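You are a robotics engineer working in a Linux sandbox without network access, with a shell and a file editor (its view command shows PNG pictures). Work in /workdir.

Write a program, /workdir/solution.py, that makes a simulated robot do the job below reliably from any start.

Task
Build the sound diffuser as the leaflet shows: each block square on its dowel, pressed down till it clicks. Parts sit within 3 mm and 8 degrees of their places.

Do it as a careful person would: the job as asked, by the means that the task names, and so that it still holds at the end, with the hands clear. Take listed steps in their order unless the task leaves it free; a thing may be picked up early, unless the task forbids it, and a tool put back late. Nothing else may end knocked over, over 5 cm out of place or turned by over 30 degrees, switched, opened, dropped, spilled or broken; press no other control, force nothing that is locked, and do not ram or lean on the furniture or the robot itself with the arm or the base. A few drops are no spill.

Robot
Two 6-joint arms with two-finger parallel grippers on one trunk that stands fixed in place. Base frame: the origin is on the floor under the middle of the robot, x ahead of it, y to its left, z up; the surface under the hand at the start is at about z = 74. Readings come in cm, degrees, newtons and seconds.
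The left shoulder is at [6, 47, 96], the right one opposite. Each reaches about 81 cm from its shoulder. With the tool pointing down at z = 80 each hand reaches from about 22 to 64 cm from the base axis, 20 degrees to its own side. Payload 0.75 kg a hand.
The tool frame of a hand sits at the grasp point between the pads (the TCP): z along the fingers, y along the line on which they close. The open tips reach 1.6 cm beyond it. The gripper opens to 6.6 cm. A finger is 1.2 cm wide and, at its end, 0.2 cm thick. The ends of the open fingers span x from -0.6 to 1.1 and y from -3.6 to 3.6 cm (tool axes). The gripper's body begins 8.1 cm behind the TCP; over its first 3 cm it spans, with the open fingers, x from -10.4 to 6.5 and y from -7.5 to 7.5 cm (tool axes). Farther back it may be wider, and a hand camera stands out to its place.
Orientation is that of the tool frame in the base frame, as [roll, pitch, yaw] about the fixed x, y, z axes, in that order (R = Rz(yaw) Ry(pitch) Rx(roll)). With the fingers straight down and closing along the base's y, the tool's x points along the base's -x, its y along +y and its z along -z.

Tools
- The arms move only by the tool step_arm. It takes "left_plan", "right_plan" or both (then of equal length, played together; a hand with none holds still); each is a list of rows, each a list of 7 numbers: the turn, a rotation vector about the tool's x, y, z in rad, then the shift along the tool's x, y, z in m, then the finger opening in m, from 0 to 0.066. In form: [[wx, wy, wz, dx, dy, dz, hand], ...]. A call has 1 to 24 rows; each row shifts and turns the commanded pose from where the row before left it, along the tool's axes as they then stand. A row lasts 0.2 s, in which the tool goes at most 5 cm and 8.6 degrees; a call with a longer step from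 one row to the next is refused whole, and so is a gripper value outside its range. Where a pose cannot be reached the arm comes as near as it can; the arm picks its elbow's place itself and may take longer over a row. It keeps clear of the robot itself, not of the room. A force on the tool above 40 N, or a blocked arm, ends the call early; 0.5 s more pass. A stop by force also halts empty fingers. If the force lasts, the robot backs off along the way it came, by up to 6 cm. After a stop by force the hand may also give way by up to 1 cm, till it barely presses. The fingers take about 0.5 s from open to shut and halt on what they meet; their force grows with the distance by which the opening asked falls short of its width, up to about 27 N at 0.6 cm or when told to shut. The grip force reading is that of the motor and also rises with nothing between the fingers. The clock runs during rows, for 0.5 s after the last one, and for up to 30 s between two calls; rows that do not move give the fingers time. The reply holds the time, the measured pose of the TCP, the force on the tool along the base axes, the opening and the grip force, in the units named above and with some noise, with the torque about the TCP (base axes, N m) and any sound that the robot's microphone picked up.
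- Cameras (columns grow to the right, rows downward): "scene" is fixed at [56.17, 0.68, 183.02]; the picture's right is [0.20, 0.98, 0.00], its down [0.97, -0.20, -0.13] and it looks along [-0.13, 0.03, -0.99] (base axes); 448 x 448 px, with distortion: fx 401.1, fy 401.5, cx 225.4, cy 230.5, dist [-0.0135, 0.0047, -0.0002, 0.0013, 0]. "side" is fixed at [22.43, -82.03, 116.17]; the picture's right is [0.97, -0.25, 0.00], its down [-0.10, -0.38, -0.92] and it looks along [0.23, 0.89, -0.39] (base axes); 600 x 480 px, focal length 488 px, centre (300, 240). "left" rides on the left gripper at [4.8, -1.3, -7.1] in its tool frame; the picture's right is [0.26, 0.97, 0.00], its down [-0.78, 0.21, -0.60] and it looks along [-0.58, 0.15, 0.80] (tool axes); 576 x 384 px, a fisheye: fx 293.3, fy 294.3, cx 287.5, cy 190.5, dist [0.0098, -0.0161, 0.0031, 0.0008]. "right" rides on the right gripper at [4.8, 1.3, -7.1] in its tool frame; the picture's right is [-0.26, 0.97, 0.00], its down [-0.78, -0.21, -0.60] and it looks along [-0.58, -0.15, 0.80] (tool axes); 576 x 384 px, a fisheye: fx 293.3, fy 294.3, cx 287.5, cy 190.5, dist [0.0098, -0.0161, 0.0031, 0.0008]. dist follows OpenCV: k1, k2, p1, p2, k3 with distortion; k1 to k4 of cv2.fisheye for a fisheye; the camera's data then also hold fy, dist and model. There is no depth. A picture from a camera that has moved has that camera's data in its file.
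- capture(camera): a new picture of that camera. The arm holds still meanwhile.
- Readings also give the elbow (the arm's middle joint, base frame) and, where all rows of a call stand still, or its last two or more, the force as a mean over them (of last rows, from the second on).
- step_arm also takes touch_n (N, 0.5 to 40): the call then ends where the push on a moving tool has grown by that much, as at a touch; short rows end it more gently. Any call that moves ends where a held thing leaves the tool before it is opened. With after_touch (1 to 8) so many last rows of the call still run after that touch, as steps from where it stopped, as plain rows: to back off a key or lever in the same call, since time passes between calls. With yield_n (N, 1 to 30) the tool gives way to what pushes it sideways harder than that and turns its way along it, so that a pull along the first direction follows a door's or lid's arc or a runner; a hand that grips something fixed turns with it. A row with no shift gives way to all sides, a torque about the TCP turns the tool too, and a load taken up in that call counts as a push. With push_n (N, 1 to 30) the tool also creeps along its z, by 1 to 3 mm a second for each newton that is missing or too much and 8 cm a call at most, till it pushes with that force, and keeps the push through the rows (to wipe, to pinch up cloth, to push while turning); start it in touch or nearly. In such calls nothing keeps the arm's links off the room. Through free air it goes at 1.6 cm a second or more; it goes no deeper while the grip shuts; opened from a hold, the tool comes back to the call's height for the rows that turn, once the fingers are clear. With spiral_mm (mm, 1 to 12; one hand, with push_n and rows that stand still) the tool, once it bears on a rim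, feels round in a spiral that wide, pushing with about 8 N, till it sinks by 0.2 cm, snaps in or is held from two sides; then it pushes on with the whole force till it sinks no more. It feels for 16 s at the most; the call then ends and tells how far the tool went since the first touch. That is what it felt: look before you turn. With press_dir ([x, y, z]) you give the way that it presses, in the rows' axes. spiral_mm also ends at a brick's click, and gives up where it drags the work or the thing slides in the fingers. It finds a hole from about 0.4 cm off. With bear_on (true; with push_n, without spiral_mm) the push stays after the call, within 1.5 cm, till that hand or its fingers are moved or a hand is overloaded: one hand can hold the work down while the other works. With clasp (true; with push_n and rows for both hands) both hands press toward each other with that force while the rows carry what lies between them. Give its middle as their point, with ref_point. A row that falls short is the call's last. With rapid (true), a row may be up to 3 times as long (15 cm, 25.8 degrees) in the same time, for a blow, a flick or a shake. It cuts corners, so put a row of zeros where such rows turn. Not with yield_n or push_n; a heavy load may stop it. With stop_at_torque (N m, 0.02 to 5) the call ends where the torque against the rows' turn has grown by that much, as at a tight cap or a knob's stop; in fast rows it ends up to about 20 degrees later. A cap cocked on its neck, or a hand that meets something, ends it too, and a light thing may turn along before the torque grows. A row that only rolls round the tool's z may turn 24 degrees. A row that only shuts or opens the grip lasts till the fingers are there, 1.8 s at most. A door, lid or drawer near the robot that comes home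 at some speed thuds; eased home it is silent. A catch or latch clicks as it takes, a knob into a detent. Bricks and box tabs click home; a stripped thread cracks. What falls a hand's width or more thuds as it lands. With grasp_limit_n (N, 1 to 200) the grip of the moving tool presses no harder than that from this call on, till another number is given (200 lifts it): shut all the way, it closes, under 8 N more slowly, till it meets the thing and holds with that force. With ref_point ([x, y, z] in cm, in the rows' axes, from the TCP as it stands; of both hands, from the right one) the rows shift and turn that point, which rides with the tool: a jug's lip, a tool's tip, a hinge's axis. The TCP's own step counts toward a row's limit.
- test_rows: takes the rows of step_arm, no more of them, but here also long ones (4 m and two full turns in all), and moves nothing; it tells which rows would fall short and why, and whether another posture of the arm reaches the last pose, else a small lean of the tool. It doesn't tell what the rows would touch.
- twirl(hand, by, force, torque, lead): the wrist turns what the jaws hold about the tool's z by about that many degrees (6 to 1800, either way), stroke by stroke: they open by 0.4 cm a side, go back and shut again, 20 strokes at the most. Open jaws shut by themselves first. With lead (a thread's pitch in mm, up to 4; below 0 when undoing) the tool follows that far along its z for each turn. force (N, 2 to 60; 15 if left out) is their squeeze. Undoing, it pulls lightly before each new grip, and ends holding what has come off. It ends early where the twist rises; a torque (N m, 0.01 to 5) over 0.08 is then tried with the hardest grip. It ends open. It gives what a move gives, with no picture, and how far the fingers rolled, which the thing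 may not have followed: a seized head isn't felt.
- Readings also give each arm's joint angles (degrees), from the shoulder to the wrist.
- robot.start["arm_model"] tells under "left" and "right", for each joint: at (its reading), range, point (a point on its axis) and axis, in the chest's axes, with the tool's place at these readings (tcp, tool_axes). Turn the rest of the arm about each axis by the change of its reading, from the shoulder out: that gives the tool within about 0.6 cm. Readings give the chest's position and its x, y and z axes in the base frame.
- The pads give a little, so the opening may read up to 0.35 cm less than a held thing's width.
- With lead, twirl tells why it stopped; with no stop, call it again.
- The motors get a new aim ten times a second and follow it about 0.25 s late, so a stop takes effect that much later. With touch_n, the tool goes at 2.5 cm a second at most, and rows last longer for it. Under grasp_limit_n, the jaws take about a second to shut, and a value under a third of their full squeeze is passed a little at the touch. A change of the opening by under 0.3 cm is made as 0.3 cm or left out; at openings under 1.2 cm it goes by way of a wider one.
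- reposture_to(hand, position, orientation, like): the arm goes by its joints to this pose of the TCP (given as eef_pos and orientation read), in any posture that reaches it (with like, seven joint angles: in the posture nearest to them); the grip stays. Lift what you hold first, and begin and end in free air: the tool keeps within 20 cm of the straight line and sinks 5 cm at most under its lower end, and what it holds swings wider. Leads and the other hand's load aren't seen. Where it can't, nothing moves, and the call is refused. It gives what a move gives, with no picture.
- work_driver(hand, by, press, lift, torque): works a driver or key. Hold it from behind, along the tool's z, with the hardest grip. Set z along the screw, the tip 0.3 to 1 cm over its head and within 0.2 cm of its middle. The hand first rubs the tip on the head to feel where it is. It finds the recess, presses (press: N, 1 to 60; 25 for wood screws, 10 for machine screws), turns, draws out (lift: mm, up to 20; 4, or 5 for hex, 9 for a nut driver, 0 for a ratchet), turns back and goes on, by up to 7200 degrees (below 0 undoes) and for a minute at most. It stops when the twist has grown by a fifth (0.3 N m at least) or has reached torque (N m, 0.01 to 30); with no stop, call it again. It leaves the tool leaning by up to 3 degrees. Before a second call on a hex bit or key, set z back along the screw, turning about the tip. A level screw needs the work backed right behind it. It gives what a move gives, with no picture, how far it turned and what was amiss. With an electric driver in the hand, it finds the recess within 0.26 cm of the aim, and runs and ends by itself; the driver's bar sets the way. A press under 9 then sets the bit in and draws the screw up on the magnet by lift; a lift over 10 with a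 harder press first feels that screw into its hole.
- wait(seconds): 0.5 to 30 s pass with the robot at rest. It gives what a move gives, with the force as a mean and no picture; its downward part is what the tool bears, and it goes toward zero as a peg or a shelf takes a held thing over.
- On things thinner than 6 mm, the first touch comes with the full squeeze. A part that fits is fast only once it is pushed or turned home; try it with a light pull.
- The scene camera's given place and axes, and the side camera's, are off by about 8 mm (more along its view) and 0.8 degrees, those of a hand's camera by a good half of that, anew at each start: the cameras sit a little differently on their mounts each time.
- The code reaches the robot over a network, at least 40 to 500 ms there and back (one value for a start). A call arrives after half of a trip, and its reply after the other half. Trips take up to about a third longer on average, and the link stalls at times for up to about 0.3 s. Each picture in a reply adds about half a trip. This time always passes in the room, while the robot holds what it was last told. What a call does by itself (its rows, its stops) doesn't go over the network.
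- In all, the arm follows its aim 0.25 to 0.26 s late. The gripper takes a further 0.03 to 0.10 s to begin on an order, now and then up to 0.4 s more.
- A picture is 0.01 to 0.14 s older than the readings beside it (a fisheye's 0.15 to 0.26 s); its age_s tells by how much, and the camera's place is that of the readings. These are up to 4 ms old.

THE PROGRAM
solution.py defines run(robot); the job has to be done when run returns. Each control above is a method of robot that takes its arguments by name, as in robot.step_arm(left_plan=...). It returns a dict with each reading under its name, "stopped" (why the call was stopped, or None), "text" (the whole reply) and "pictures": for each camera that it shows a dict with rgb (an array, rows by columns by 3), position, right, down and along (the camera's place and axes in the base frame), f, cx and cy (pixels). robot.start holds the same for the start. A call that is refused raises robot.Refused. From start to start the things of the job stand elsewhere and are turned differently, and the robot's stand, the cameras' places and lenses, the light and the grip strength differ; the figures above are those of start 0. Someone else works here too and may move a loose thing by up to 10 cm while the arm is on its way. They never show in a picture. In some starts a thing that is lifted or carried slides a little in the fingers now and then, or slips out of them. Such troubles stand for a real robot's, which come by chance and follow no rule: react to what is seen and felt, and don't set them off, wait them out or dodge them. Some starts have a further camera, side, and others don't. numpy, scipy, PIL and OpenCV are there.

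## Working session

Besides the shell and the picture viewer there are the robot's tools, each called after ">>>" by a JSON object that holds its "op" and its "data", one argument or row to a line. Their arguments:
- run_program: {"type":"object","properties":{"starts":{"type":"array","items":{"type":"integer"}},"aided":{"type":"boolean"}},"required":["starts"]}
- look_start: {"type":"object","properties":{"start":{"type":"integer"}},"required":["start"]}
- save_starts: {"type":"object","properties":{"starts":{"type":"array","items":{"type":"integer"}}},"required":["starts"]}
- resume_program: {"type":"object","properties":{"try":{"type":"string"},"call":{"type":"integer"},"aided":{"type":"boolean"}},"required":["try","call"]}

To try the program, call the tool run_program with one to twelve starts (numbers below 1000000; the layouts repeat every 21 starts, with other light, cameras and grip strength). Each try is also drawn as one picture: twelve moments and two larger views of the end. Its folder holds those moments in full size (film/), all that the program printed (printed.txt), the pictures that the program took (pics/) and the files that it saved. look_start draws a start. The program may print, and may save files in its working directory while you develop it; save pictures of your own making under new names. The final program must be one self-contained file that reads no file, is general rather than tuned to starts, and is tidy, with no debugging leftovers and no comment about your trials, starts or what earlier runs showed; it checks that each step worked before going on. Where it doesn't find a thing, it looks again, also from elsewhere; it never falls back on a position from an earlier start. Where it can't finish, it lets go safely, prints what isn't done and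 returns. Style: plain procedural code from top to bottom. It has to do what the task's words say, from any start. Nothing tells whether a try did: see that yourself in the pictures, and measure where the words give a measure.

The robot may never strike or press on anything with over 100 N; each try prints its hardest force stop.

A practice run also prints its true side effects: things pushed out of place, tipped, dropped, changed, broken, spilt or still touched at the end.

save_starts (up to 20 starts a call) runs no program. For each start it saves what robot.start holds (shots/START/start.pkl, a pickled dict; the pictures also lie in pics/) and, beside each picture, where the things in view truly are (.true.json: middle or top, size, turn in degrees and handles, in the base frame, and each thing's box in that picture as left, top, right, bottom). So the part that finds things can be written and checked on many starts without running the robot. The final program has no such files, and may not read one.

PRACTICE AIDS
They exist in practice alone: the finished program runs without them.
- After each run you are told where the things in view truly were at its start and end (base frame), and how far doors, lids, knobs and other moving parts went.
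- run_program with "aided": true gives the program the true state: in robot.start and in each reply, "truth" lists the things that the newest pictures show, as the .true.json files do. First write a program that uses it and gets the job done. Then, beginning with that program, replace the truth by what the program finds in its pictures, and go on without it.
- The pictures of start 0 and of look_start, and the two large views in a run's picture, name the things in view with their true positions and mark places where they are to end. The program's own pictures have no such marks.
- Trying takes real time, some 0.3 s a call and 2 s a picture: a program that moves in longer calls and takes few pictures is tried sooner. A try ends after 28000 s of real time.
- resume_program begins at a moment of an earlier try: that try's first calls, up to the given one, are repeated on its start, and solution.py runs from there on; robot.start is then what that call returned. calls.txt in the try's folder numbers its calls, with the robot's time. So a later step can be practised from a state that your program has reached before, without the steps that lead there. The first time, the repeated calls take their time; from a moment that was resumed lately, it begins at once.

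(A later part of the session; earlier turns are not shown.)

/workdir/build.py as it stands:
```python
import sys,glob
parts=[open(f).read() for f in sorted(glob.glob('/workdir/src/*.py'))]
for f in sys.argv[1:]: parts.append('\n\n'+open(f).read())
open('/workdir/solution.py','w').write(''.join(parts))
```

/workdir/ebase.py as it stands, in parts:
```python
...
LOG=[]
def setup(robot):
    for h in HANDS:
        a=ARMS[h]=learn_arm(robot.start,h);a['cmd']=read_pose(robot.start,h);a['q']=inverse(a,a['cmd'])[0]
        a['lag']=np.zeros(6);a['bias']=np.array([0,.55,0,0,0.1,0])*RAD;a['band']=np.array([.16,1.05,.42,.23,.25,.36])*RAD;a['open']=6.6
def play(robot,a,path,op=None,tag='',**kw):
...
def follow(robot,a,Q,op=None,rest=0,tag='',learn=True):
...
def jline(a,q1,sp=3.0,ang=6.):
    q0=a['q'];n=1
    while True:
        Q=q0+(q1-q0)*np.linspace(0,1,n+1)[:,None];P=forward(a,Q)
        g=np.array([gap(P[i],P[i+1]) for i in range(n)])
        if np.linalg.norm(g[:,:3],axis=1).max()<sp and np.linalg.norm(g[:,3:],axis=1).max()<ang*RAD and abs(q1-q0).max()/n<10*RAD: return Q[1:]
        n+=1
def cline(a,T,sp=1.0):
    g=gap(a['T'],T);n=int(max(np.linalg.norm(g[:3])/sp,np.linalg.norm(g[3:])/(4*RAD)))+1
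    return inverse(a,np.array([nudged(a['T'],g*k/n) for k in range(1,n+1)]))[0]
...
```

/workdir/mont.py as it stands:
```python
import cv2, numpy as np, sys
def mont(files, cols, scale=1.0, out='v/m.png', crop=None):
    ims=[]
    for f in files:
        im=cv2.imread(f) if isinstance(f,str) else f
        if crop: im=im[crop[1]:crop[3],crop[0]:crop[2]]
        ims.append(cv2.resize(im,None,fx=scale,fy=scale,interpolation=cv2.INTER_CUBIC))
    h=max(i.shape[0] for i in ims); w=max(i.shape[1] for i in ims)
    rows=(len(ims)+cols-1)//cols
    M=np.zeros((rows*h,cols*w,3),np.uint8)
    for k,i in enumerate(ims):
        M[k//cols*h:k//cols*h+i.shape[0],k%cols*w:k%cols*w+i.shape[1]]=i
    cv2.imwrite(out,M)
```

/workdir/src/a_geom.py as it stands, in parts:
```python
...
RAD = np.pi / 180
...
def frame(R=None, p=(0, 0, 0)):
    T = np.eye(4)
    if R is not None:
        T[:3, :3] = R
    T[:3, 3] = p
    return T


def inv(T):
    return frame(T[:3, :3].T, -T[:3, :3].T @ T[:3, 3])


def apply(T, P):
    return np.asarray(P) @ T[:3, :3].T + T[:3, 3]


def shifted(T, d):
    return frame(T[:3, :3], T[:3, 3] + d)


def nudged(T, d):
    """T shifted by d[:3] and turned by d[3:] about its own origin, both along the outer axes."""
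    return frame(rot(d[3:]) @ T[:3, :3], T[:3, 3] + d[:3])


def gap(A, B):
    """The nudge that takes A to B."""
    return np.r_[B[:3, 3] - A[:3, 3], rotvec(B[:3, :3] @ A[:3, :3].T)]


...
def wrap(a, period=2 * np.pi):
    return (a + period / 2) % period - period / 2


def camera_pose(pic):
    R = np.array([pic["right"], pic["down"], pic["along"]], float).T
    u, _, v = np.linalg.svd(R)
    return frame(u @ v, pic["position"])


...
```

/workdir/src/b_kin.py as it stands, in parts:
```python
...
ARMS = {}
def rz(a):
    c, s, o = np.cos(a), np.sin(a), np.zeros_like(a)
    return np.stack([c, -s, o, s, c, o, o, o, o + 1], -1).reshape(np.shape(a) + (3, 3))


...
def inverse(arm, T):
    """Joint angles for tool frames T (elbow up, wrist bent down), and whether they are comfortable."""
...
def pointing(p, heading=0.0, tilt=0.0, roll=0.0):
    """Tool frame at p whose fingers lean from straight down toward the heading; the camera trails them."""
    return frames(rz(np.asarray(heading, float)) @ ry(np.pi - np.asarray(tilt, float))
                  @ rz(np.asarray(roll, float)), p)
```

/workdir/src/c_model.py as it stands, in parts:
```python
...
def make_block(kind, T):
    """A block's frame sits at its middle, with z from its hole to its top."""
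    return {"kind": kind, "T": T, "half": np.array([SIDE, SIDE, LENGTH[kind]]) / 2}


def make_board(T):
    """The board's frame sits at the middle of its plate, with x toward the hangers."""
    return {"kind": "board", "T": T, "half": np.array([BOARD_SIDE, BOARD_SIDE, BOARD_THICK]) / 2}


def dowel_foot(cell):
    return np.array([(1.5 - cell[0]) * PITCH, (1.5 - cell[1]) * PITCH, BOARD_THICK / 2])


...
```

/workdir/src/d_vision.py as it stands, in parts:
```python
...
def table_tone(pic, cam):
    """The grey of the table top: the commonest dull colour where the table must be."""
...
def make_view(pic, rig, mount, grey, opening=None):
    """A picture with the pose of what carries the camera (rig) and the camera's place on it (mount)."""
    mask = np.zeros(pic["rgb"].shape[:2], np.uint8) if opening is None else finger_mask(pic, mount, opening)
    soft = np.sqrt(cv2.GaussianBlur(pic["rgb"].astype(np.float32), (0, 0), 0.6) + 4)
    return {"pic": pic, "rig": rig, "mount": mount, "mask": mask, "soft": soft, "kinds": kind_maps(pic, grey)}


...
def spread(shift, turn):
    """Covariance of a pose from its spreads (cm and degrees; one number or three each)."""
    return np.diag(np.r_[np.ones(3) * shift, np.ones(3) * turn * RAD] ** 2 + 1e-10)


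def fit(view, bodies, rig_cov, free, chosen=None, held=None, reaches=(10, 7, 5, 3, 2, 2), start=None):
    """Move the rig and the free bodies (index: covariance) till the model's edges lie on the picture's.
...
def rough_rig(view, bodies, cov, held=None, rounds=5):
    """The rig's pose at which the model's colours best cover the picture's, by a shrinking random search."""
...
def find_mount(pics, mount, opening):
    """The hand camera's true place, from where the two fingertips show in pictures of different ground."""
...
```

```bash
cd /workdir; cat > eaid.py <<'EOF'
def true_pose(t):
    T=np.eye(4);T[:3,3]=t['centre']
    T[:3,:3]=Rotation.from_euler('ZY',[t['yaw'],t['tilt'] if t['tilt']>45 else 0],degrees=True).as_matrix()
    return T
WORLD=[]
def take_truth(r):
    for t in r.get('truth',[]):
        k=t['name'].split()[0]
        if k=='diffuser':
            R=rz(np.radians(t['yaw']+90.));b=make_board(frame(R,np.array(t['centre'])+R@[-1.2,0,0]))
        else:
            P=true_pose(t)
            if k=='cream' and abs(P[2,3]-75.2)<.11: P[2,3]=75.25
            b=make_block(k,P)
        b['t']=t
        same=[o for o in WORLD if o['kind']==b['kind'] and np.linalg.norm(o['T'][:3,3]-b['T'][:3,3])<3]
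        if same: same[0].update(b)
        else: WORLD.append(b)
def say(*a):
    print(*a,file=OUT);OUT.flush()
def extra(r): return [x for x in r['text'].split('\n') if not x.startswith(('left','right','chest','stops so'))]
def goto(robot,a,T,op=None,rest=0):
    return follow(robot,a,jline(a,inverse(a,to_read(a,T))[0]),op=op,rest=rest)
def slide(robot,a,T,sp=1.,op=None,rest=0):
    return follow(robot,a,cline(a,to_read(a,T),sp),op=op,rest=rest,learn=False)
def to_read(a,T): return nudged(T,-a['g'])
def now(a): return nudged(a['T'],a['g'])
def look(robot,a,held=None,wide=True):
    h=a['name'];c=robot.capture(camera=h);pic=c['pictures'][h]
    if held is not None: WORLD[:]=[o for o in WORLD if o is not held]
    n=len(WORLD);take_truth(c)
    hi=None
    if held is not None:
        hi=min((i for i,o in enumerate(WORLD) if o['kind']==held['kind']),key=lambda i:np.linalg.norm(WORLD[i]['T'][:3,3]-now(a)[:3,3]))
    rig=now(a);grey=table_tone(pic,rig@a['mount'])
    v=make_view(pic,rig,a['mount'],grey,a['r'][h+'_opening'])
    cov=spread(1.,3) if wide else spread(.3,.7)
    st=rough_rig(v,WORLD,cov) if wide else None
    _,sup=fit(v,WORLD,cov,{},chosen=[i for i in range(len(WORLD)) if i!=hi],start=st)
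    a['g']=gap(a['T'],v['rig']);LOG.append(dict(tag='pic',h=h,pic=pic,r=a['r'],rig=v['rig'],mount=a['mount'],truth=c.get('truth')))
    say('  look',len(LOG)-1,sup.sum(0),np.round(np.r_[a['g'][:3],a['g'][3:]/RAD],2))
    return None if hi is None else WORLD[hi]
def calib(robot,a):
    h=a['name'];s=1 if h=='left' else -1;pics=[];a['g']=np.zeros(6)
    for p in ([42,12*s,92],[36,22*s,90],[42,28*s,93],[40,16*s,88]):
        goto(robot,a,pointing(p,0,10*RAD),rest=1);pics.append(robot.capture(camera=h)['pictures'][h])
    a['mount']=find_mount(pics,inv(a['T'])@camera_pose(pics[-1]),6.6)
    look(robot,a);look(robot,a,wide=False)
def resync(a):
    a['cmd']=a['T'].copy()
EOF
cat > e4.py <<'EOF'
def run(robot):
    global OUT
    OUT=open('out.txt','w');np.set_printoptions(precision=2,suppress=True,linewidth=200)
    setup(robot);take_truth(robot.start)
    a=ARMS['right'];a['g']=np.zeros(6);goto(robot,a,pointing([25,-50,105]))
    a=ARMS['left'];calib(robot,a);take_truth(robot.capture(camera='scene'))
    board=[b for b in WORLD if b['kind']=='board'][0]
    creams=sorted([b for b in WORLD if b['kind']=='cream'],key=lambda b:-b['T'][1,3])
    for b,cell,off,yaw,mode in zip(creams,[(3,2),(3,0),(2,3)],[(0,0),(0.3,0),(0,0.6)],[0,5,3],['hold','tips','hold']):
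        p=b['T'][:3,3];y=np.arctan2(b['T'][1,0],b['T'][0,0]);y=wrap(y+.6,np.pi/2)-.6
        G=pointing(p+[0,0,1.25+.1],y,0)@frame(None,[-.4,0,0])
        goto(robot,a,shifted(G,[0,0,7]),op=6.6,rest=1);look(robot,a)
        slide(robot,a,shifted(G,[0,0,3]),rest=1);look(robot,a,wide=False)
        slide(robot,a,G,.6);say('at grasp',gap(G,now(a)),a['r']['left_contact_force'])
        r=play(robot,a,[a['cmd']],op=0);say('shut',r['left_opening'],r['left_gripper_force'],r['left_contact_force'],extra(r))
        slide(robot,a,shifted(G,[0,0,8]),2,rest=1);b=look(robot,a,b,False);say('held',b['t'],a['r']['left_opening'])
        grip=inv(now(a))@b['T'];say(grip)
        by=np.arctan2(board['T'][1,0],board['T'][0,0])
        Y=np.arctan2(b['T'][1,0],b['T'][0,0]);by=Y+wrap(by-Y,np.pi/2)
        seat=frame(rz(by+yaw*RAD),apply(board['T'],dowel_foot(cell))+[*off,1.25])
        goto(robot,a,shifted(seat,[0,0,5])@inv(grip),rest=1);b=look(robot,a,b)
        for hgt in (2.4,2.0):
            grip[:3,3]=(inv(now(a))@b['T'])[:3,3]
            slide(robot,a,shifted(seat,[0,0,hgt])@inv(grip),.5,rest=1);b=look(robot,a,b,False);say('over',hgt,b['T'][:3,3]-seat[:3,3],b['t']['yaw'],b['t']['tilt'])
        C=a['cmd'];lat=(seat[:3,3]-b['T'][:3,3])*[1,1,0]
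        for k in range(14 if mode=='hold' else 6):
            r=play(robot,a,[shifted(C,lat+[0,0,-.3*(k+1)])]*2)
            c=robot.capture(camera='left');t=[t for t in c['truth'] if t['name'].startswith('cream') and np.linalg.norm(np.array(t['centre'])-seat[:3,3])<4]
            say(' down %.1f'%(.3*(k+1)),(now(a)@grip)[:3,3]-seat[:3,3],r['left_contact_force'],r['left_opening'],[(np.array(x['centre'])-seat[:3,3],x['yaw'],x['tilt']) for x in t],extra(r),r['stopped'])
            if r['stopped']: resync(a);break
            if 'click' in r['text']: break
        if not r['stopped']: play(robot,a,[a['T']]*2)
        play(robot,a,[a['cmd']],op=6.0);slide(robot,a,shifted(now(a),[0,0,5]),1.5,rest=1);b=look(robot,a,b,False);say('released',b['T'][:3,3]-seat[:3,3],b['t'],board['t'])
        if mode=='tips':
            P=pointing(b['T'][:3,3]+[0,0,1.25+1.6+.6],by*0,0)@frame(None,[-.4,0,0]);slide(robot,a,shifted(P,[0,0,2]),op=0,rest=3);slide(robot,a,P,.5);C=a['cmd']
            for k in range(14):
                r=play(robot,a,[shifted(C,[0,0,-.3*(k+1)])]*2)
                c=robot.capture(camera='left');t=[t for t in c['truth'] if t['name'].startswith('cream') and np.linalg.norm(np.array(t['centre'])-seat[:3,3])<4]
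                say(' tips %.1f'%(.3*(k+1)),now(a)[:3,3]-P[:3,3],r['left_contact_force'],[(np.array(x['centre'])-seat[:3,3],x['yaw'],x['tilt']) for x in t],extra(r),r['stopped'])
                if r['stopped']: resync(a);break
                if 'click' in r['text']: break
            slide(robot,a,shifted(now(a),[0,0,6]),1.5,op=6.6,rest=1);b=look(robot,a,b,False);say('pressed',b['T'][:3,3]-seat[:3,3],b['t'],board['t'])
    pickle.dump(LOG,open('log.pkl','wb'))
EOF
python3 build.py ebase.py eaid.py e4.py; python3 -c "import solution"
```

```text
(no output)
```

>>> {"op": "run_program", "data": {
  "starts": [2],
  "aided": true
}}

```text
start 2: the program crashed; ended at 141 s after 119 calls; force stops 0; side effects: diffuser block3 is still touched; picture: runs/007_start2/film.png
truly, at the start (base frame, cm): diffuser board middle [49.5, 7.0, 74.6], turned -90.0 degrees; cream diffuser block middle [31.3, 5.2, 75.2], turned -10.0 degrees; cream diffuser block middle [30.7, -14.0, 75.2], turned 176.0 degrees; cream diffuser block middle [50.6, -7.4, 75.2], turned 155.0 degrees; cream diffuser block middle [33.7, -2.5, 75.2], turned -3.0 degrees; orange diffuser block middle [37.1, 35.8, 76.0], turned 161.0 degrees; orange diffuser block middle [33.5, 17.8, 76.0], turned 105.0 degrees; orange diffuser block middle [56.0, 41.8, 76.0], turned -21.0 degrees; orange diffuser block middle [58.7, -13.8, 76.0], turned -21.0 degrees; teal diffuser block middle [59.9, 22.7, 76.0], turned 73.0 degrees; teal diffuser block middle [39.4, -19.6, 76.0], turned 18.0 degrees; teal diffuser block middle [44.7, 41.4, 76.0], turned 83.0 degrees; teal diffuser block middle [40.1, -11.3, 76.0], turned -155.0 degrees; brown diffuser block middle [48.1, 25.0, 76.0], turned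 -39.0 degrees; brown diffuser block middle [62.8, 34.4, 76.0], turned 172.0 degrees; brown diffuser block middle [59.2, -25.7, 76.0], turned 106.0 degrees
truly, at the end (base frame, cm): diffuser board middle [49.6, 6.7, 74.6], turned -90.0 degrees; cream diffuser block middle [43.2, 4.5, 77.3], turned 0.0 degrees; cream diffuser block middle [30.7, -14.0, 75.2], turned 176.0 degrees; cream diffuser block middle [50.6, -7.4, 75.2], turned 155.0 degrees; cream diffuser block middle [43.3, 12.8, 77.3], turned 6.0 degrees; orange diffuser block middle [37.1, 35.8, 76.0], turned 161.0 degrees; orange diffuser block middle [33.5, 17.8, 76.0], turned 105.0 degrees; orange diffuser block middle [56.0, 41.8, 76.0], turned -21.0 degrees; orange diffuser block middle [58.7, -13.8, 76.0], turned -21.0 degrees; teal diffuser block middle [59.9, 22.7, 76.0], turned 73.0 degrees; teal diffuser block middle [39.4, -19.6, 76.0], turned 18.0 degrees; teal diffuser block middle [44.7, 41.4, 76.0], turned 83.0 degrees; teal diffuser block middle [40.1, -11.3, 76.0], turned -155.0 degrees; brown diffuser block middle [48.1, 25.0, 76.0], turned -39.0 degrees; brown diffuser block middle [62.8, 34.4, 76.0], turned 172.0 degrees; brown diffuser block middle [59.2, -25.7, 76.0], turned 106.0 degrees
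Traceback (most recent call last):
  File "solution.py", line 706, in run
    slide(robot,a,shifted(now(a),[0,0,6]),1.5,op=6.6,rest=1);b=look(robot,a,b,False);say('pressed',b['T'][:3,3]-seat[:3,3],b['t'],board['t'])
    ~~~~~^^^^^^^^^^^^^^^^^^^^^^^^^^^^^^^^^^^^^^^^^^^^^^^^^^^
  File "solution.py", line 637, in slide
    return follow(robot,a,cline(a,to_read(a,T),sp),op=op,rest=rest,learn=False)
  File "solution.py", line 595, in follow
    r=play(robot,a,P+[P[-1]]*rest,op,tag)
  File "solution.py", line 585, in play
    r=robot.step_arm(**{h+'_plan':rows[:24]},**kw);rows=rows[24:]
Refused: row 1 steps farther than a row can; nothing moved
```

```bash
cd /workdir; cat runs/007_start2/out.txt | cut -c1-330; ls runs/007_start2 runs/007_start2/pics | head -30
```

```text
  look 5 [471. 440.] [ 0.08 -0.15 -0.04  1.32 -1.55 -1.54]
  look 6 [469. 438.] [ 0.08 -0.2  -0.08  1.47 -1.71 -1.46]
  look 8 [608. 538.] [ 0.04 -0.11 -0.16  1.   -1.73 -1.5 ]
  look 10 [553. 479.] [ 0.01 -0.09 -0.2   0.87 -1.54 -1.65]
at grasp [ 0.08 -0.02  0.02 -0.    0.    0.  ] [0.7, -0.8, 2.2]
shut 3.94 32.7 [-1.5, 0.4, 4.6] ['clock: 27.3']
  look 14 [346. 300.] [ 0.02 -0.17 -0.21  1.12 -1.77 -1.35]
held {'name': 'cream diffuser block', 'centre': [31.3, 5.3, 82.9], 'size': [4.0, 4.0, 2.5], 'yaw': -9.0, 'tilt': 1, 'foot_top_z': [81.6, 84.2]} 3.94
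[[-1.   -0.    0.    0.49]
 [-0.    1.    0.01  0.03]
 [-0.    0.01 -1.    1.29]
 [ 0.    0.    0.    1.  ]]
  look 16 [246. 214.] [ 0.06 -0.16 -0.17  1.6  -1.64 -1.05]
  look 18 [223. 169.] [-0.07 -0.19 -0.25  1.81 -1.86 -1.28]
over 2.4 [-0.2  -0.1   2.15] -1.0 0
  look 20 [222. 167.] [-0.06 -0.17 -0.22  1.76 -1.87 -1.3 ]
over 2.0 [-0.1  -0.2   2.15] 0.0 0
 down 0.3 [ 0.32 -0.18  2.11] [0.3, -1.3, 0.2] 3.94 [(array([ 0.3 , -0.2 ,  2.15]), 0.0, 1)] ['clock: 39.3'] None
 down 0.6 [ 0.37 -0.18  1.9 ] [1.1, -0.6, 0.6] 3.94 [(array([ 0.3 , -0.2 ,  1.95]), 0.0, 1)] ['clock: 41.3'] None
 down 0.9 [ 0.28 -0.08  1.43] [-1.6, 0.5, 1.7] 3.94 [(array([ 0.3 , -0.1 ,  1.45]), 0.0, 0)] ['clock: 43.2'] None
 down 1.2 [ 0.36 -0.1   1.35] [-1.2, 0.9, 8.4] 3.94 [(array([ 0.3 , -0.2 ,  1.45]), 0.0, 1)] ['clock: 45.2'] None
 down 1.5 [ 0.37 -0.13  1.35] [-4.0, 4.4, 9.5] 3.94 [(array([ 0.3 , -0.2 ,  1.45]), 0.0, 1)] ['clock: 47.2'] None
 down 1.8 [ 0.5  -0.18  1.31] [-1.9, 3.2, 12.7] 3.94 [(array([ 0.4 , -0.3 ,  1.35]), 0.0, 2)] ['clock: 49.2'] None
 down 2.1 [ 0.52 -0.19  1.3 ] [-5.7, 5.5, 11.8] 3.94 [(array([ 0.5 , -0.3 ,  1.35]), 0.0, 2)] ['clock: 51.1'] None
 down 2.4 [ 0.72 -0.31  1.21] [-1.4, 2.4, 13.3] 3.94 [(array([ 0.6 , -0.4 ,  1.35]), 0.0, 5)] ['clock: 53.0'] None
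 down 2.7 [ 0.84 -0.31  1.08] [-2.1, 3.0, 12.9] 3.94 [(array([ 0.8 , -0.4 ,  1.25]), 0.0, 11)] ['clock: 54.9'] None
 down 3.0 [ 0.98 -0.28  0.9 ] [-1.8, 5.5, 15.0] 3.94 [(array([ 0.9 , -0.4 ,  1.15]), 0.0, 17)] ['clock: 56.8'] None
 down 3.3 [ 1.22 -0.23  0.52] [1.0, 2.4, 12.6] 3.94 [(array([ 1.1 , -0.3 ,  0.95]), -1.0, 30)] ['clock: 58.7'] None
 down 3.6 [ 1.25 -0.24  0.42] [1.8, 1.3, 16.5] 3.94 [(array([ 1.1 , -0.3 ,  0.95]), -1.0, 33)] ['clock: 60.7'] None
 down 3.9 [ 1.27 -0.25  0.39] [-0.6, 4.6, 18.9] 3.94 [(array([ 1.2 , -0.3 ,  0.95]), 0.0, 33)] ['clock: 62.5'] None
 down 4.2 [ 1.26 -0.29  0.34] [-2.4, 5.6, 20.1] 3.94 [(array([ 1.2 , -0.3 ,  0.95]), 0.0, 33)] ['clock: 64.5'] None
  look 38 [320. 275.] [ 0.08 -0.19 -0.19  1.7  -1.54 -1.09]
released [ 1.2  -0.3   0.85] {'name': 'cream diffuser block', 'centre': [43.2, 4.6, 77.3], 'size': [4.0, 4.0, 2.5], 'yaw': 0.0, 'tilt': 34, 'foot_top_z': [75.2, 79.5]} {'name': 'diffuser board', 'centre': [49.6, 6.8, 74.6], 'size': [19.0, 21.4, 1.2], 'yaw': -90.0, 'tilt': 0, 'foot_top_z': [74.0, 75.2]}
  look 40 [545. 410.] [ 0.07 -0.13 -0.21  1.   -1.72 -1.16]
  look 42 [542. 372.] [ 0.06 -0.1  -0.26  0.78 -1.59 -1.29]
at grasp [ 0.18 -0.12  0.23 -0.01 -0.01 -0.01] [-2.0, 2.8, 1.9]
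shut 3.94 32.7 [-1.9, 4.4, 3.5] ['clock: 80.7']
  look 46 [307. 246.] [ 0.11 -0.2  -0.25  1.16 -1.76 -1.05]
held {'name': 'cream diffuser block', 'centre': [33.4, -2.3, 82.6], 'size': [4.0, 4.0, 2.5], 'yaw': -3.0, 'tilt': 1, 'foot_top_z': [81.3, 83.9]} 3.94
[[-1.    0.    0.    0.63]
 [ 0.    1.    0.02  0.04]
 [-0.    0.02 -1.    1.44]
 [ 0.    0.    0.    1.  ]]
  look 48 [356. 282.] [ 0.03 -0.07 -0.17  1.33 -1.6  -1.46]
  look 50 [329. 251.] [ 0.05 -0.09 -0.15  1.34 -1.48 -1.53]
over 2.4 [ 0.   -0.2   2.75] 5.0 1
  look 52 [319. 238.] [ 0.05 -0.1  -0.16  1.41 -1.46 -1.54]
over 2.0 [ 0.1  -0.3   2.35] 5.0 1
 down 0.3 [0.   0.03 1.92] [1.1, -1.8, 1.8] 3.94 [(array([ 0.  , -0.  ,  1.85]), 5.0, 1)] ['clock: 93.4'] None
 down 0.6 [-0.01  0.1   1.66] [-0.2, -0.2, 1.3] 3.94 [(array([0.  , 0.1 , 1.65]), 5.0, 1)] ['clock: 95.3'] None
 down 0.9 [-0.02  0.11  1.41] [-0.1, 0.5, 5.4] 3.94 [(array([0.  , 0.1 , 1.35]), 5.0, 1)] ['clock: 97.3'] None
 down 1.2 [0.02 0.08 1.39] [-0.9, 1.1, 11.5] 3.94 [(array([0.  , 0.1 , 1.35]), 5.0, 1)] ['clock: 99.2'] None
 down 1.5 [0.15 0.02 1.36] [-0.4, 0.2, 10.5] 3.94 [(array([ 0.1 , -0.  ,  1.35]), 5.0, 2)] ['clock: 101.3'] None
 down 1.8 [ 0.22 -0.01  1.32] [-1.7, 3.7, 11.2] 3.94 [(array([ 0.2 , -0.  ,  1.35]), 5.0, 5)] ['clock: 103.2'] None
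  look 62 [479. 377.] [ 0.03 -0.06 -0.14  1.47 -1.49 -1.52]
released [ 1.1  -0.2   0.85] {'name': 'cream diffuser block', 'centre': [43.5, 12.9, 77.3], 'size': [4.0, 4.0, 2.5], 'yaw': 7.0, 'tilt': 34, 'foot_top_z': [75.2, 79.5]} {'name': 'diffuser board', 'centre': [49.7, 6.7, 74.6], 'size': [19.0, 21.4, 1.2], 'yaw': -90.0, 'tilt': 0, 'foot_top_z': [74.0, 75.2]}
 tips 0.3 [ 0.1  -0.24  0.11] [0.0, -1.1, 1.7] [(array([ 1.1 , -0.2 ,  0.85]), 7.0, 34)] ['clock: 114.5'] None
 tips 0.6 [ 0.16 -0.25 -0.08] [0.3, -0.8, 2.9] [(array([ 1.1 , -0.2 ,  0.85]), 6.0, 34)] ['clock: 116.5'] None
 tips 0.9 [ 0.25 -0.27 -0.16] [0.1, 0.0, 3.4] [(array([ 1.1 , -0.2 ,  0.95]), 6.0, 33)] ['clock: 118.4'] None
 tips 1.2 [ 0.4  -0.25 -0.24] [1.4, 0.2, 5.7] [(array([ 1.1 , -0.2 ,  0.95]), 6.0, 33)] ['clock: 120.3'] None
 tips 1.5 [ 0.57 -0.17 -0.35] [-1.6, 2.4, 8.8] [(array([ 1.1 , -0.2 ,  0.85]), 6.0, 34)] ['clock: 122.2'] None
 tips 1.8 [ 0.61 -0.16 -0.39] [0.9, 1.6, 10.4] [(array([ 1.1 , -0.2 ,  0.85]), 6.0, 34)] ['clock: 124.1'] None
 tips 2.1 [ 0.74 -0.17 -0.53] [1.1, 2.9, 12.4] [(array([ 1.1 , -0.2 ,  0.85]), 6.0, 34)] ['clock: 126.0'] None
 tips 2.4 [ 0.9  -0.15 -0.62] [0.2, 3.4, 14.5] [(array([ 1.1 , -0.2 ,  0.85]), 6.0, 34)] ['clock: 128.0'] None
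 tips 2.7 [ 1.02 -0.17 -0.73] [1.6, 1.9, 14.7] [(array([ 1.  , -0.2 ,  0.85]), 6.0, 34)] ['clock: 129.9'] None
 tips 3.0 [ 1.17 -0.2  -0.83] [2.2, 2.4, 16.7] [(array([ 1.  , -0.2 ,  0.85]), 6.0, 34)] ['clock: 131.8'] None
 tips 3.3 [ 1.29 -0.24 -0.92] [2.7, 2.6, 18.4] [(array([ 1.  , -0.2 ,  0.85]), 6.0, 34)] ['clock: 133.8'] None
 tips 3.6 [ 1.42 -0.24 -1.02] [3.0, 2.5, 18.4] [(array([ 1.  , -0.2 ,  0.85]), 6.0, 34)] ['clock: 135.7'] None
 tips 3.9 [ 1.55 -0.27 -1.11] [1.9, 3.6, 19.3] [(array([ 1.  , -0.3 ,  0.85]), 6.0, 34)] ['clock: 137.6'] None
 tips 4.2 [ 1.69 -0.29 -1.24] [3.3, 2.8, 19.5] [(array([ 0.9 , -0.3 ,  0.85]), 6.0, 34)] ['clock: 139.6'] None
runs/007_start2:
calls.txt
film
film.png
out.txt
pics
printed.txt
solution.py

runs/007_start2/pics:
000_left.json
000_left.png
000_right.json
000_right.png
000_scene.json
000_scene.png
000_side.json
000_side.png
004_left.json
004_left.png
006_left.json
006_left.png
009_left.json
009_left.png
011_left.json
011_left.png
012_left.json
012_left.png
013_left.json
013_left.png
```

View /workdir/runs/007_start2/film.png

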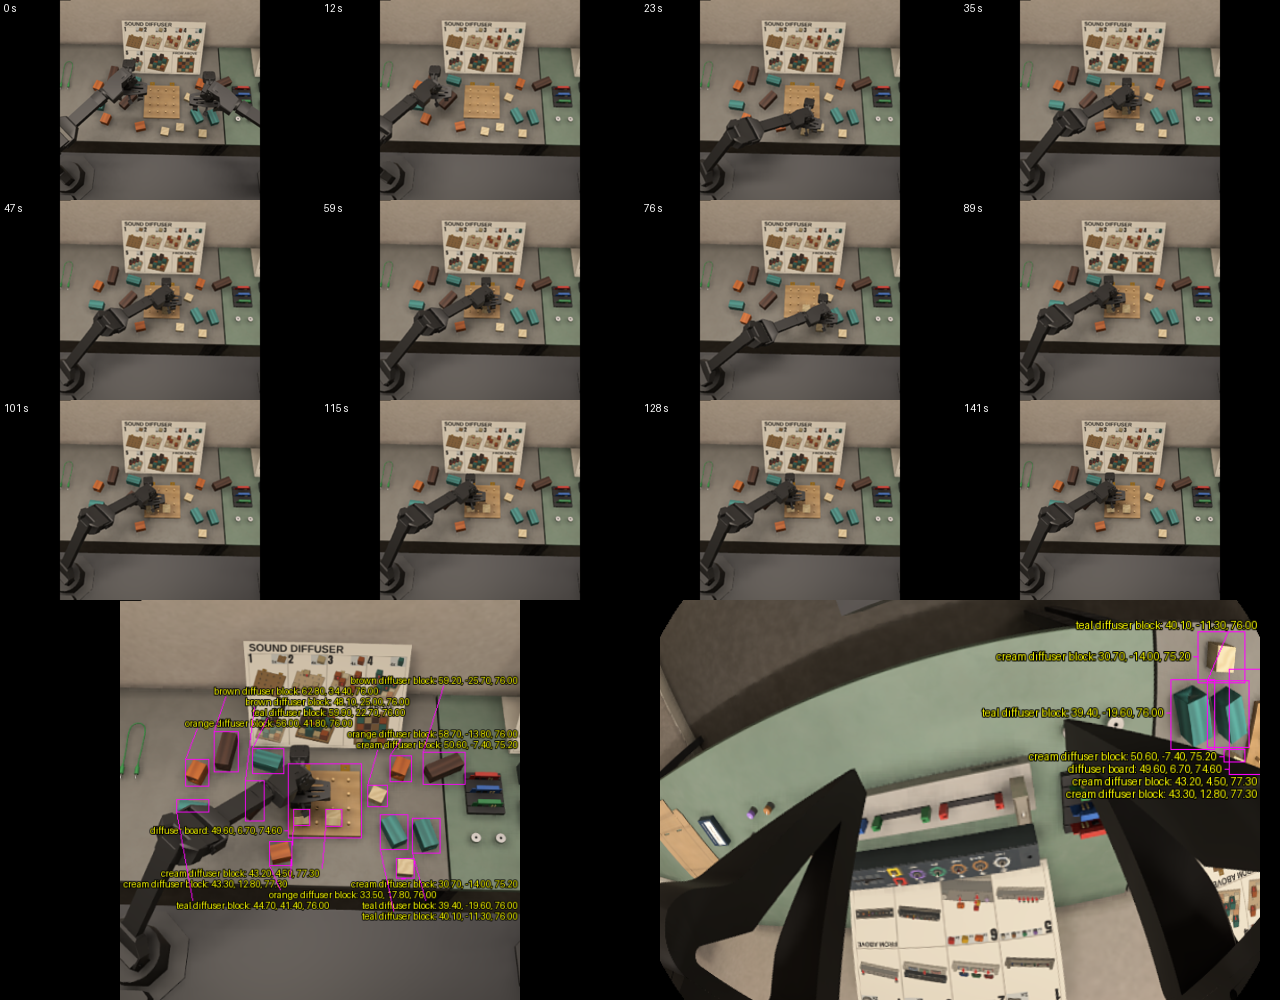

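```bash
cd /workdir; cat > t5.py <<'EOF'
from dev import *
import glob
f=sorted(glob.glob('runs/007_start2/pics/*_left.png'));print([x[-12:-9] for x in f])
EOF
python3 t5.py; python3 -c "
from mont import mont
import glob
f=sorted(glob.glob('runs/007_start2/pics/*_left.png'))
mont([f[8],f[10],f[12],f[27],f[33],f[40]],2,1.3,'v/a.png')"
```

```text
['000', '004', '006', '009', '011', '012', '013', '016', '019', '024', '026', '029', '031', '033', '036', '038', '040', '043', '045', '047', '050', '052', '054', '057', '059', '061', '064', '069', '071', '074', '079', '081', '084', '086', '088', '091', '093', '095', '098', '100', '105', '110', '112', '114', '116', '119', '121', '123', '126', '128', '130', '132', '135', '137', '139']
```

View /workdir/v/a.png

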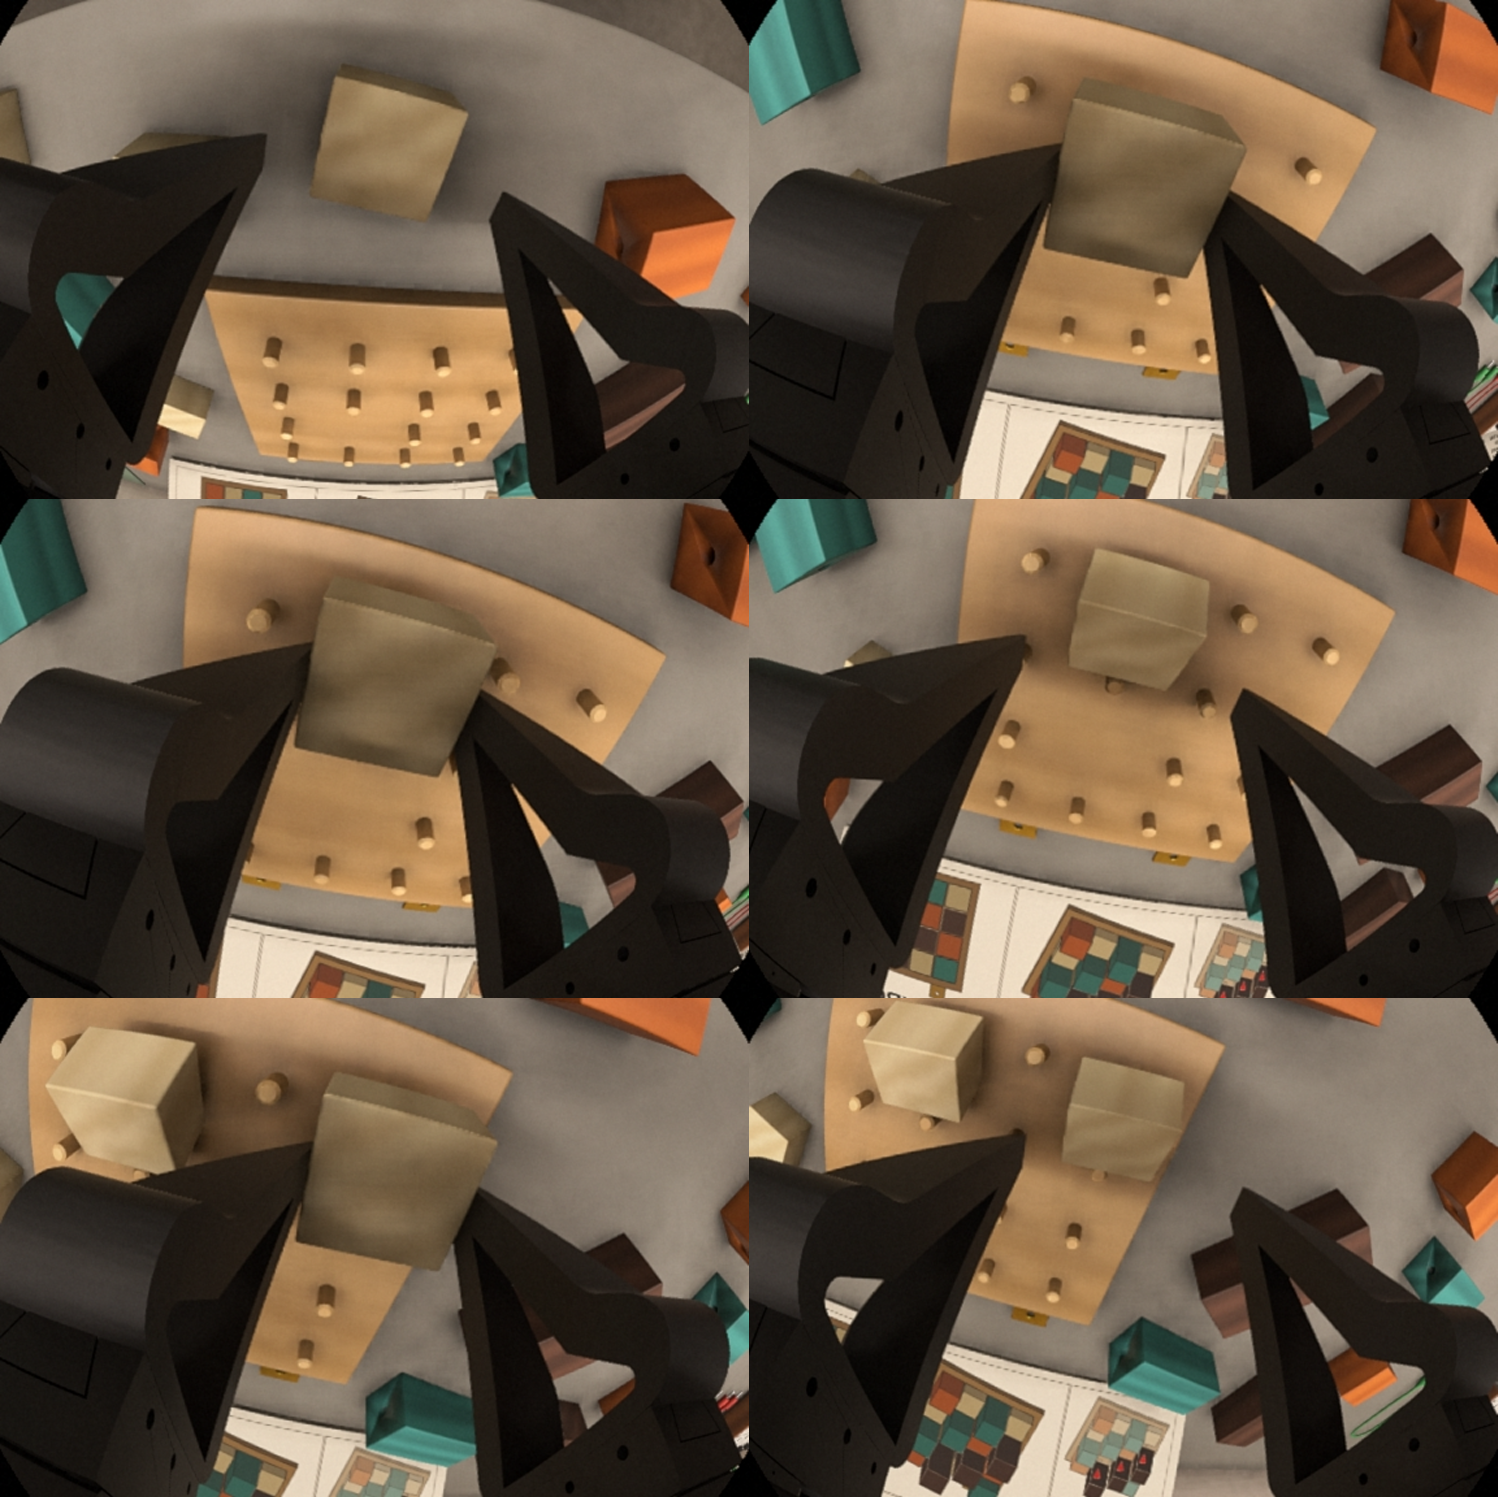

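```bash
cd /workdir; python3 -c "
import cv2,numpy as np
def c(f,x,y,r=60,s=4,g=1.0):
    im=cv2.imread('runs/007_start2/pics/%s_left.png'%f)[max(0,y-r):y+r,max(0,x-r):x+r]
    im=cv2.resize(im,(2*r*s,2*r*s),interpolation=cv2.INTER_CUBIC);return np.uint8(255*(im/255.)**g)
a=np.hstack([c('081' if 0 else '084',95,70,g=.7),c('105',135,55,g=.7),c('105',290,100,g=.7)])
b=np.hstack([c('069',300,100,g=.7),c('071',300,100,g=.7),c('074',300,100,g=.7)])
cv2.imwrite('v/a.png',np.vstack([a,b]))"; ls v
```

```text
a.png
b.png
```

View /workdir/v/a.png

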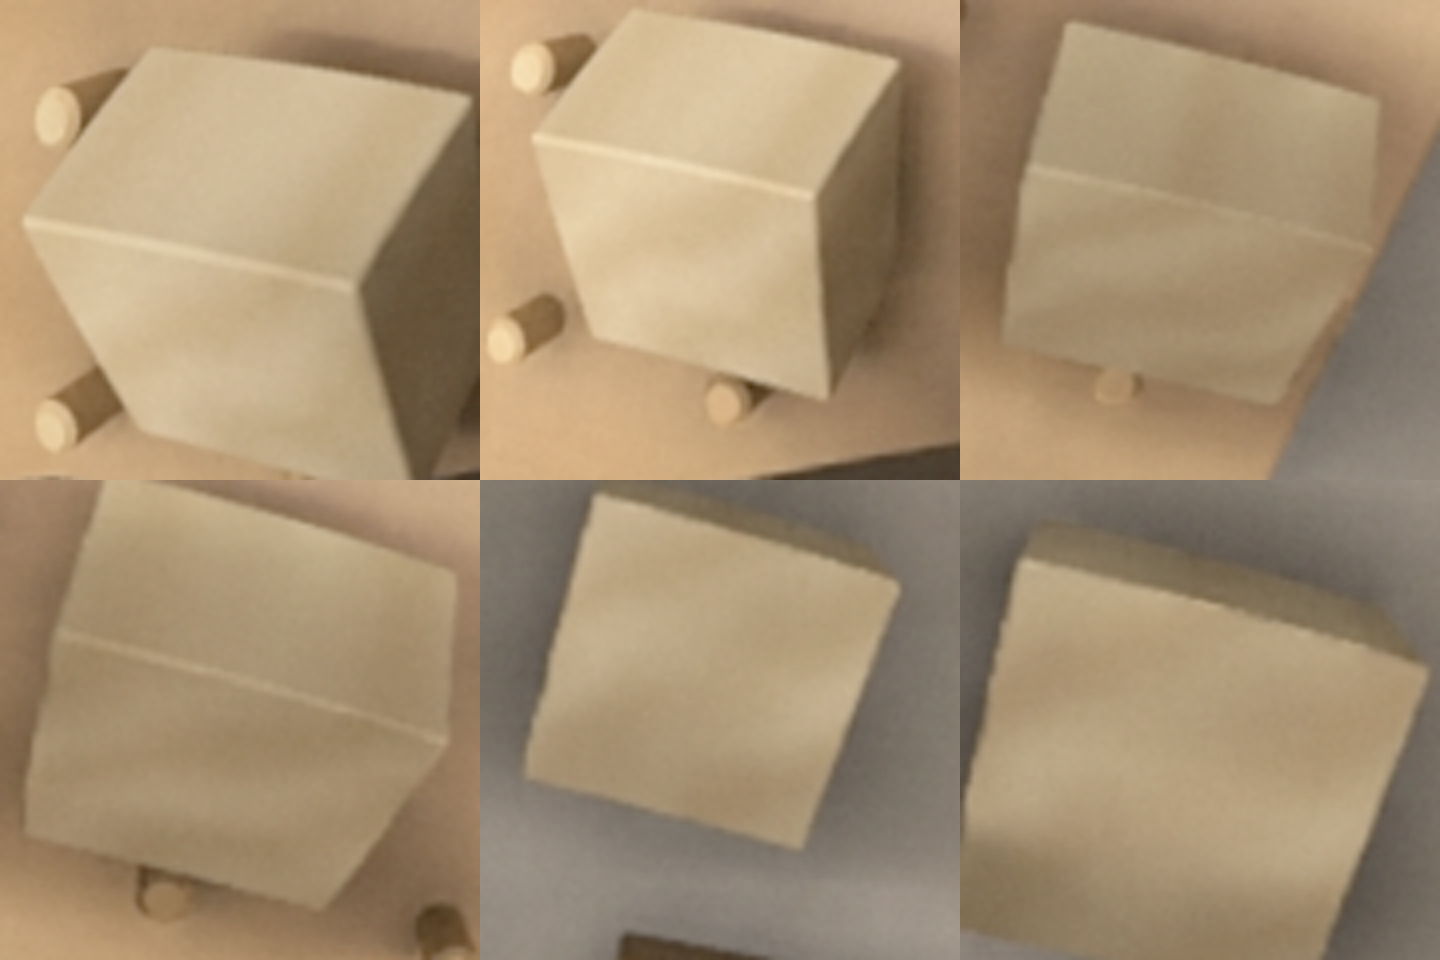

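```bash
cd /workdir; python3 -c "
import cv2,numpy as np
def c(f,x,y,r=50,s=5,g=1.0):
    im=cv2.imread('runs/007_start2/pics/%s_left.png'%f)
    im=cv2.copyMakeBorder(im,r,r,r,r,0)[y:y+2*r,x:x+2*r]
    im=cv2.resize(im,(2*r*s,2*r*s),interpolation=cv2.INTER_CUBIC);return np.uint8(255*(im/255.)**g)
a=np.hstack([c('019',495,175,g=.6),c('026',520,45,g=.6),c('031',540,45,g=.6)])
b=np.hstack([c('084',320,320,g=.6),c('105',315,290,g=.6),c('105',530,215,g=.6)])
cv2.imwrite('v/a.png',np.vstack([a,b]))"; ls v
```

```text
a.png
b.png
```

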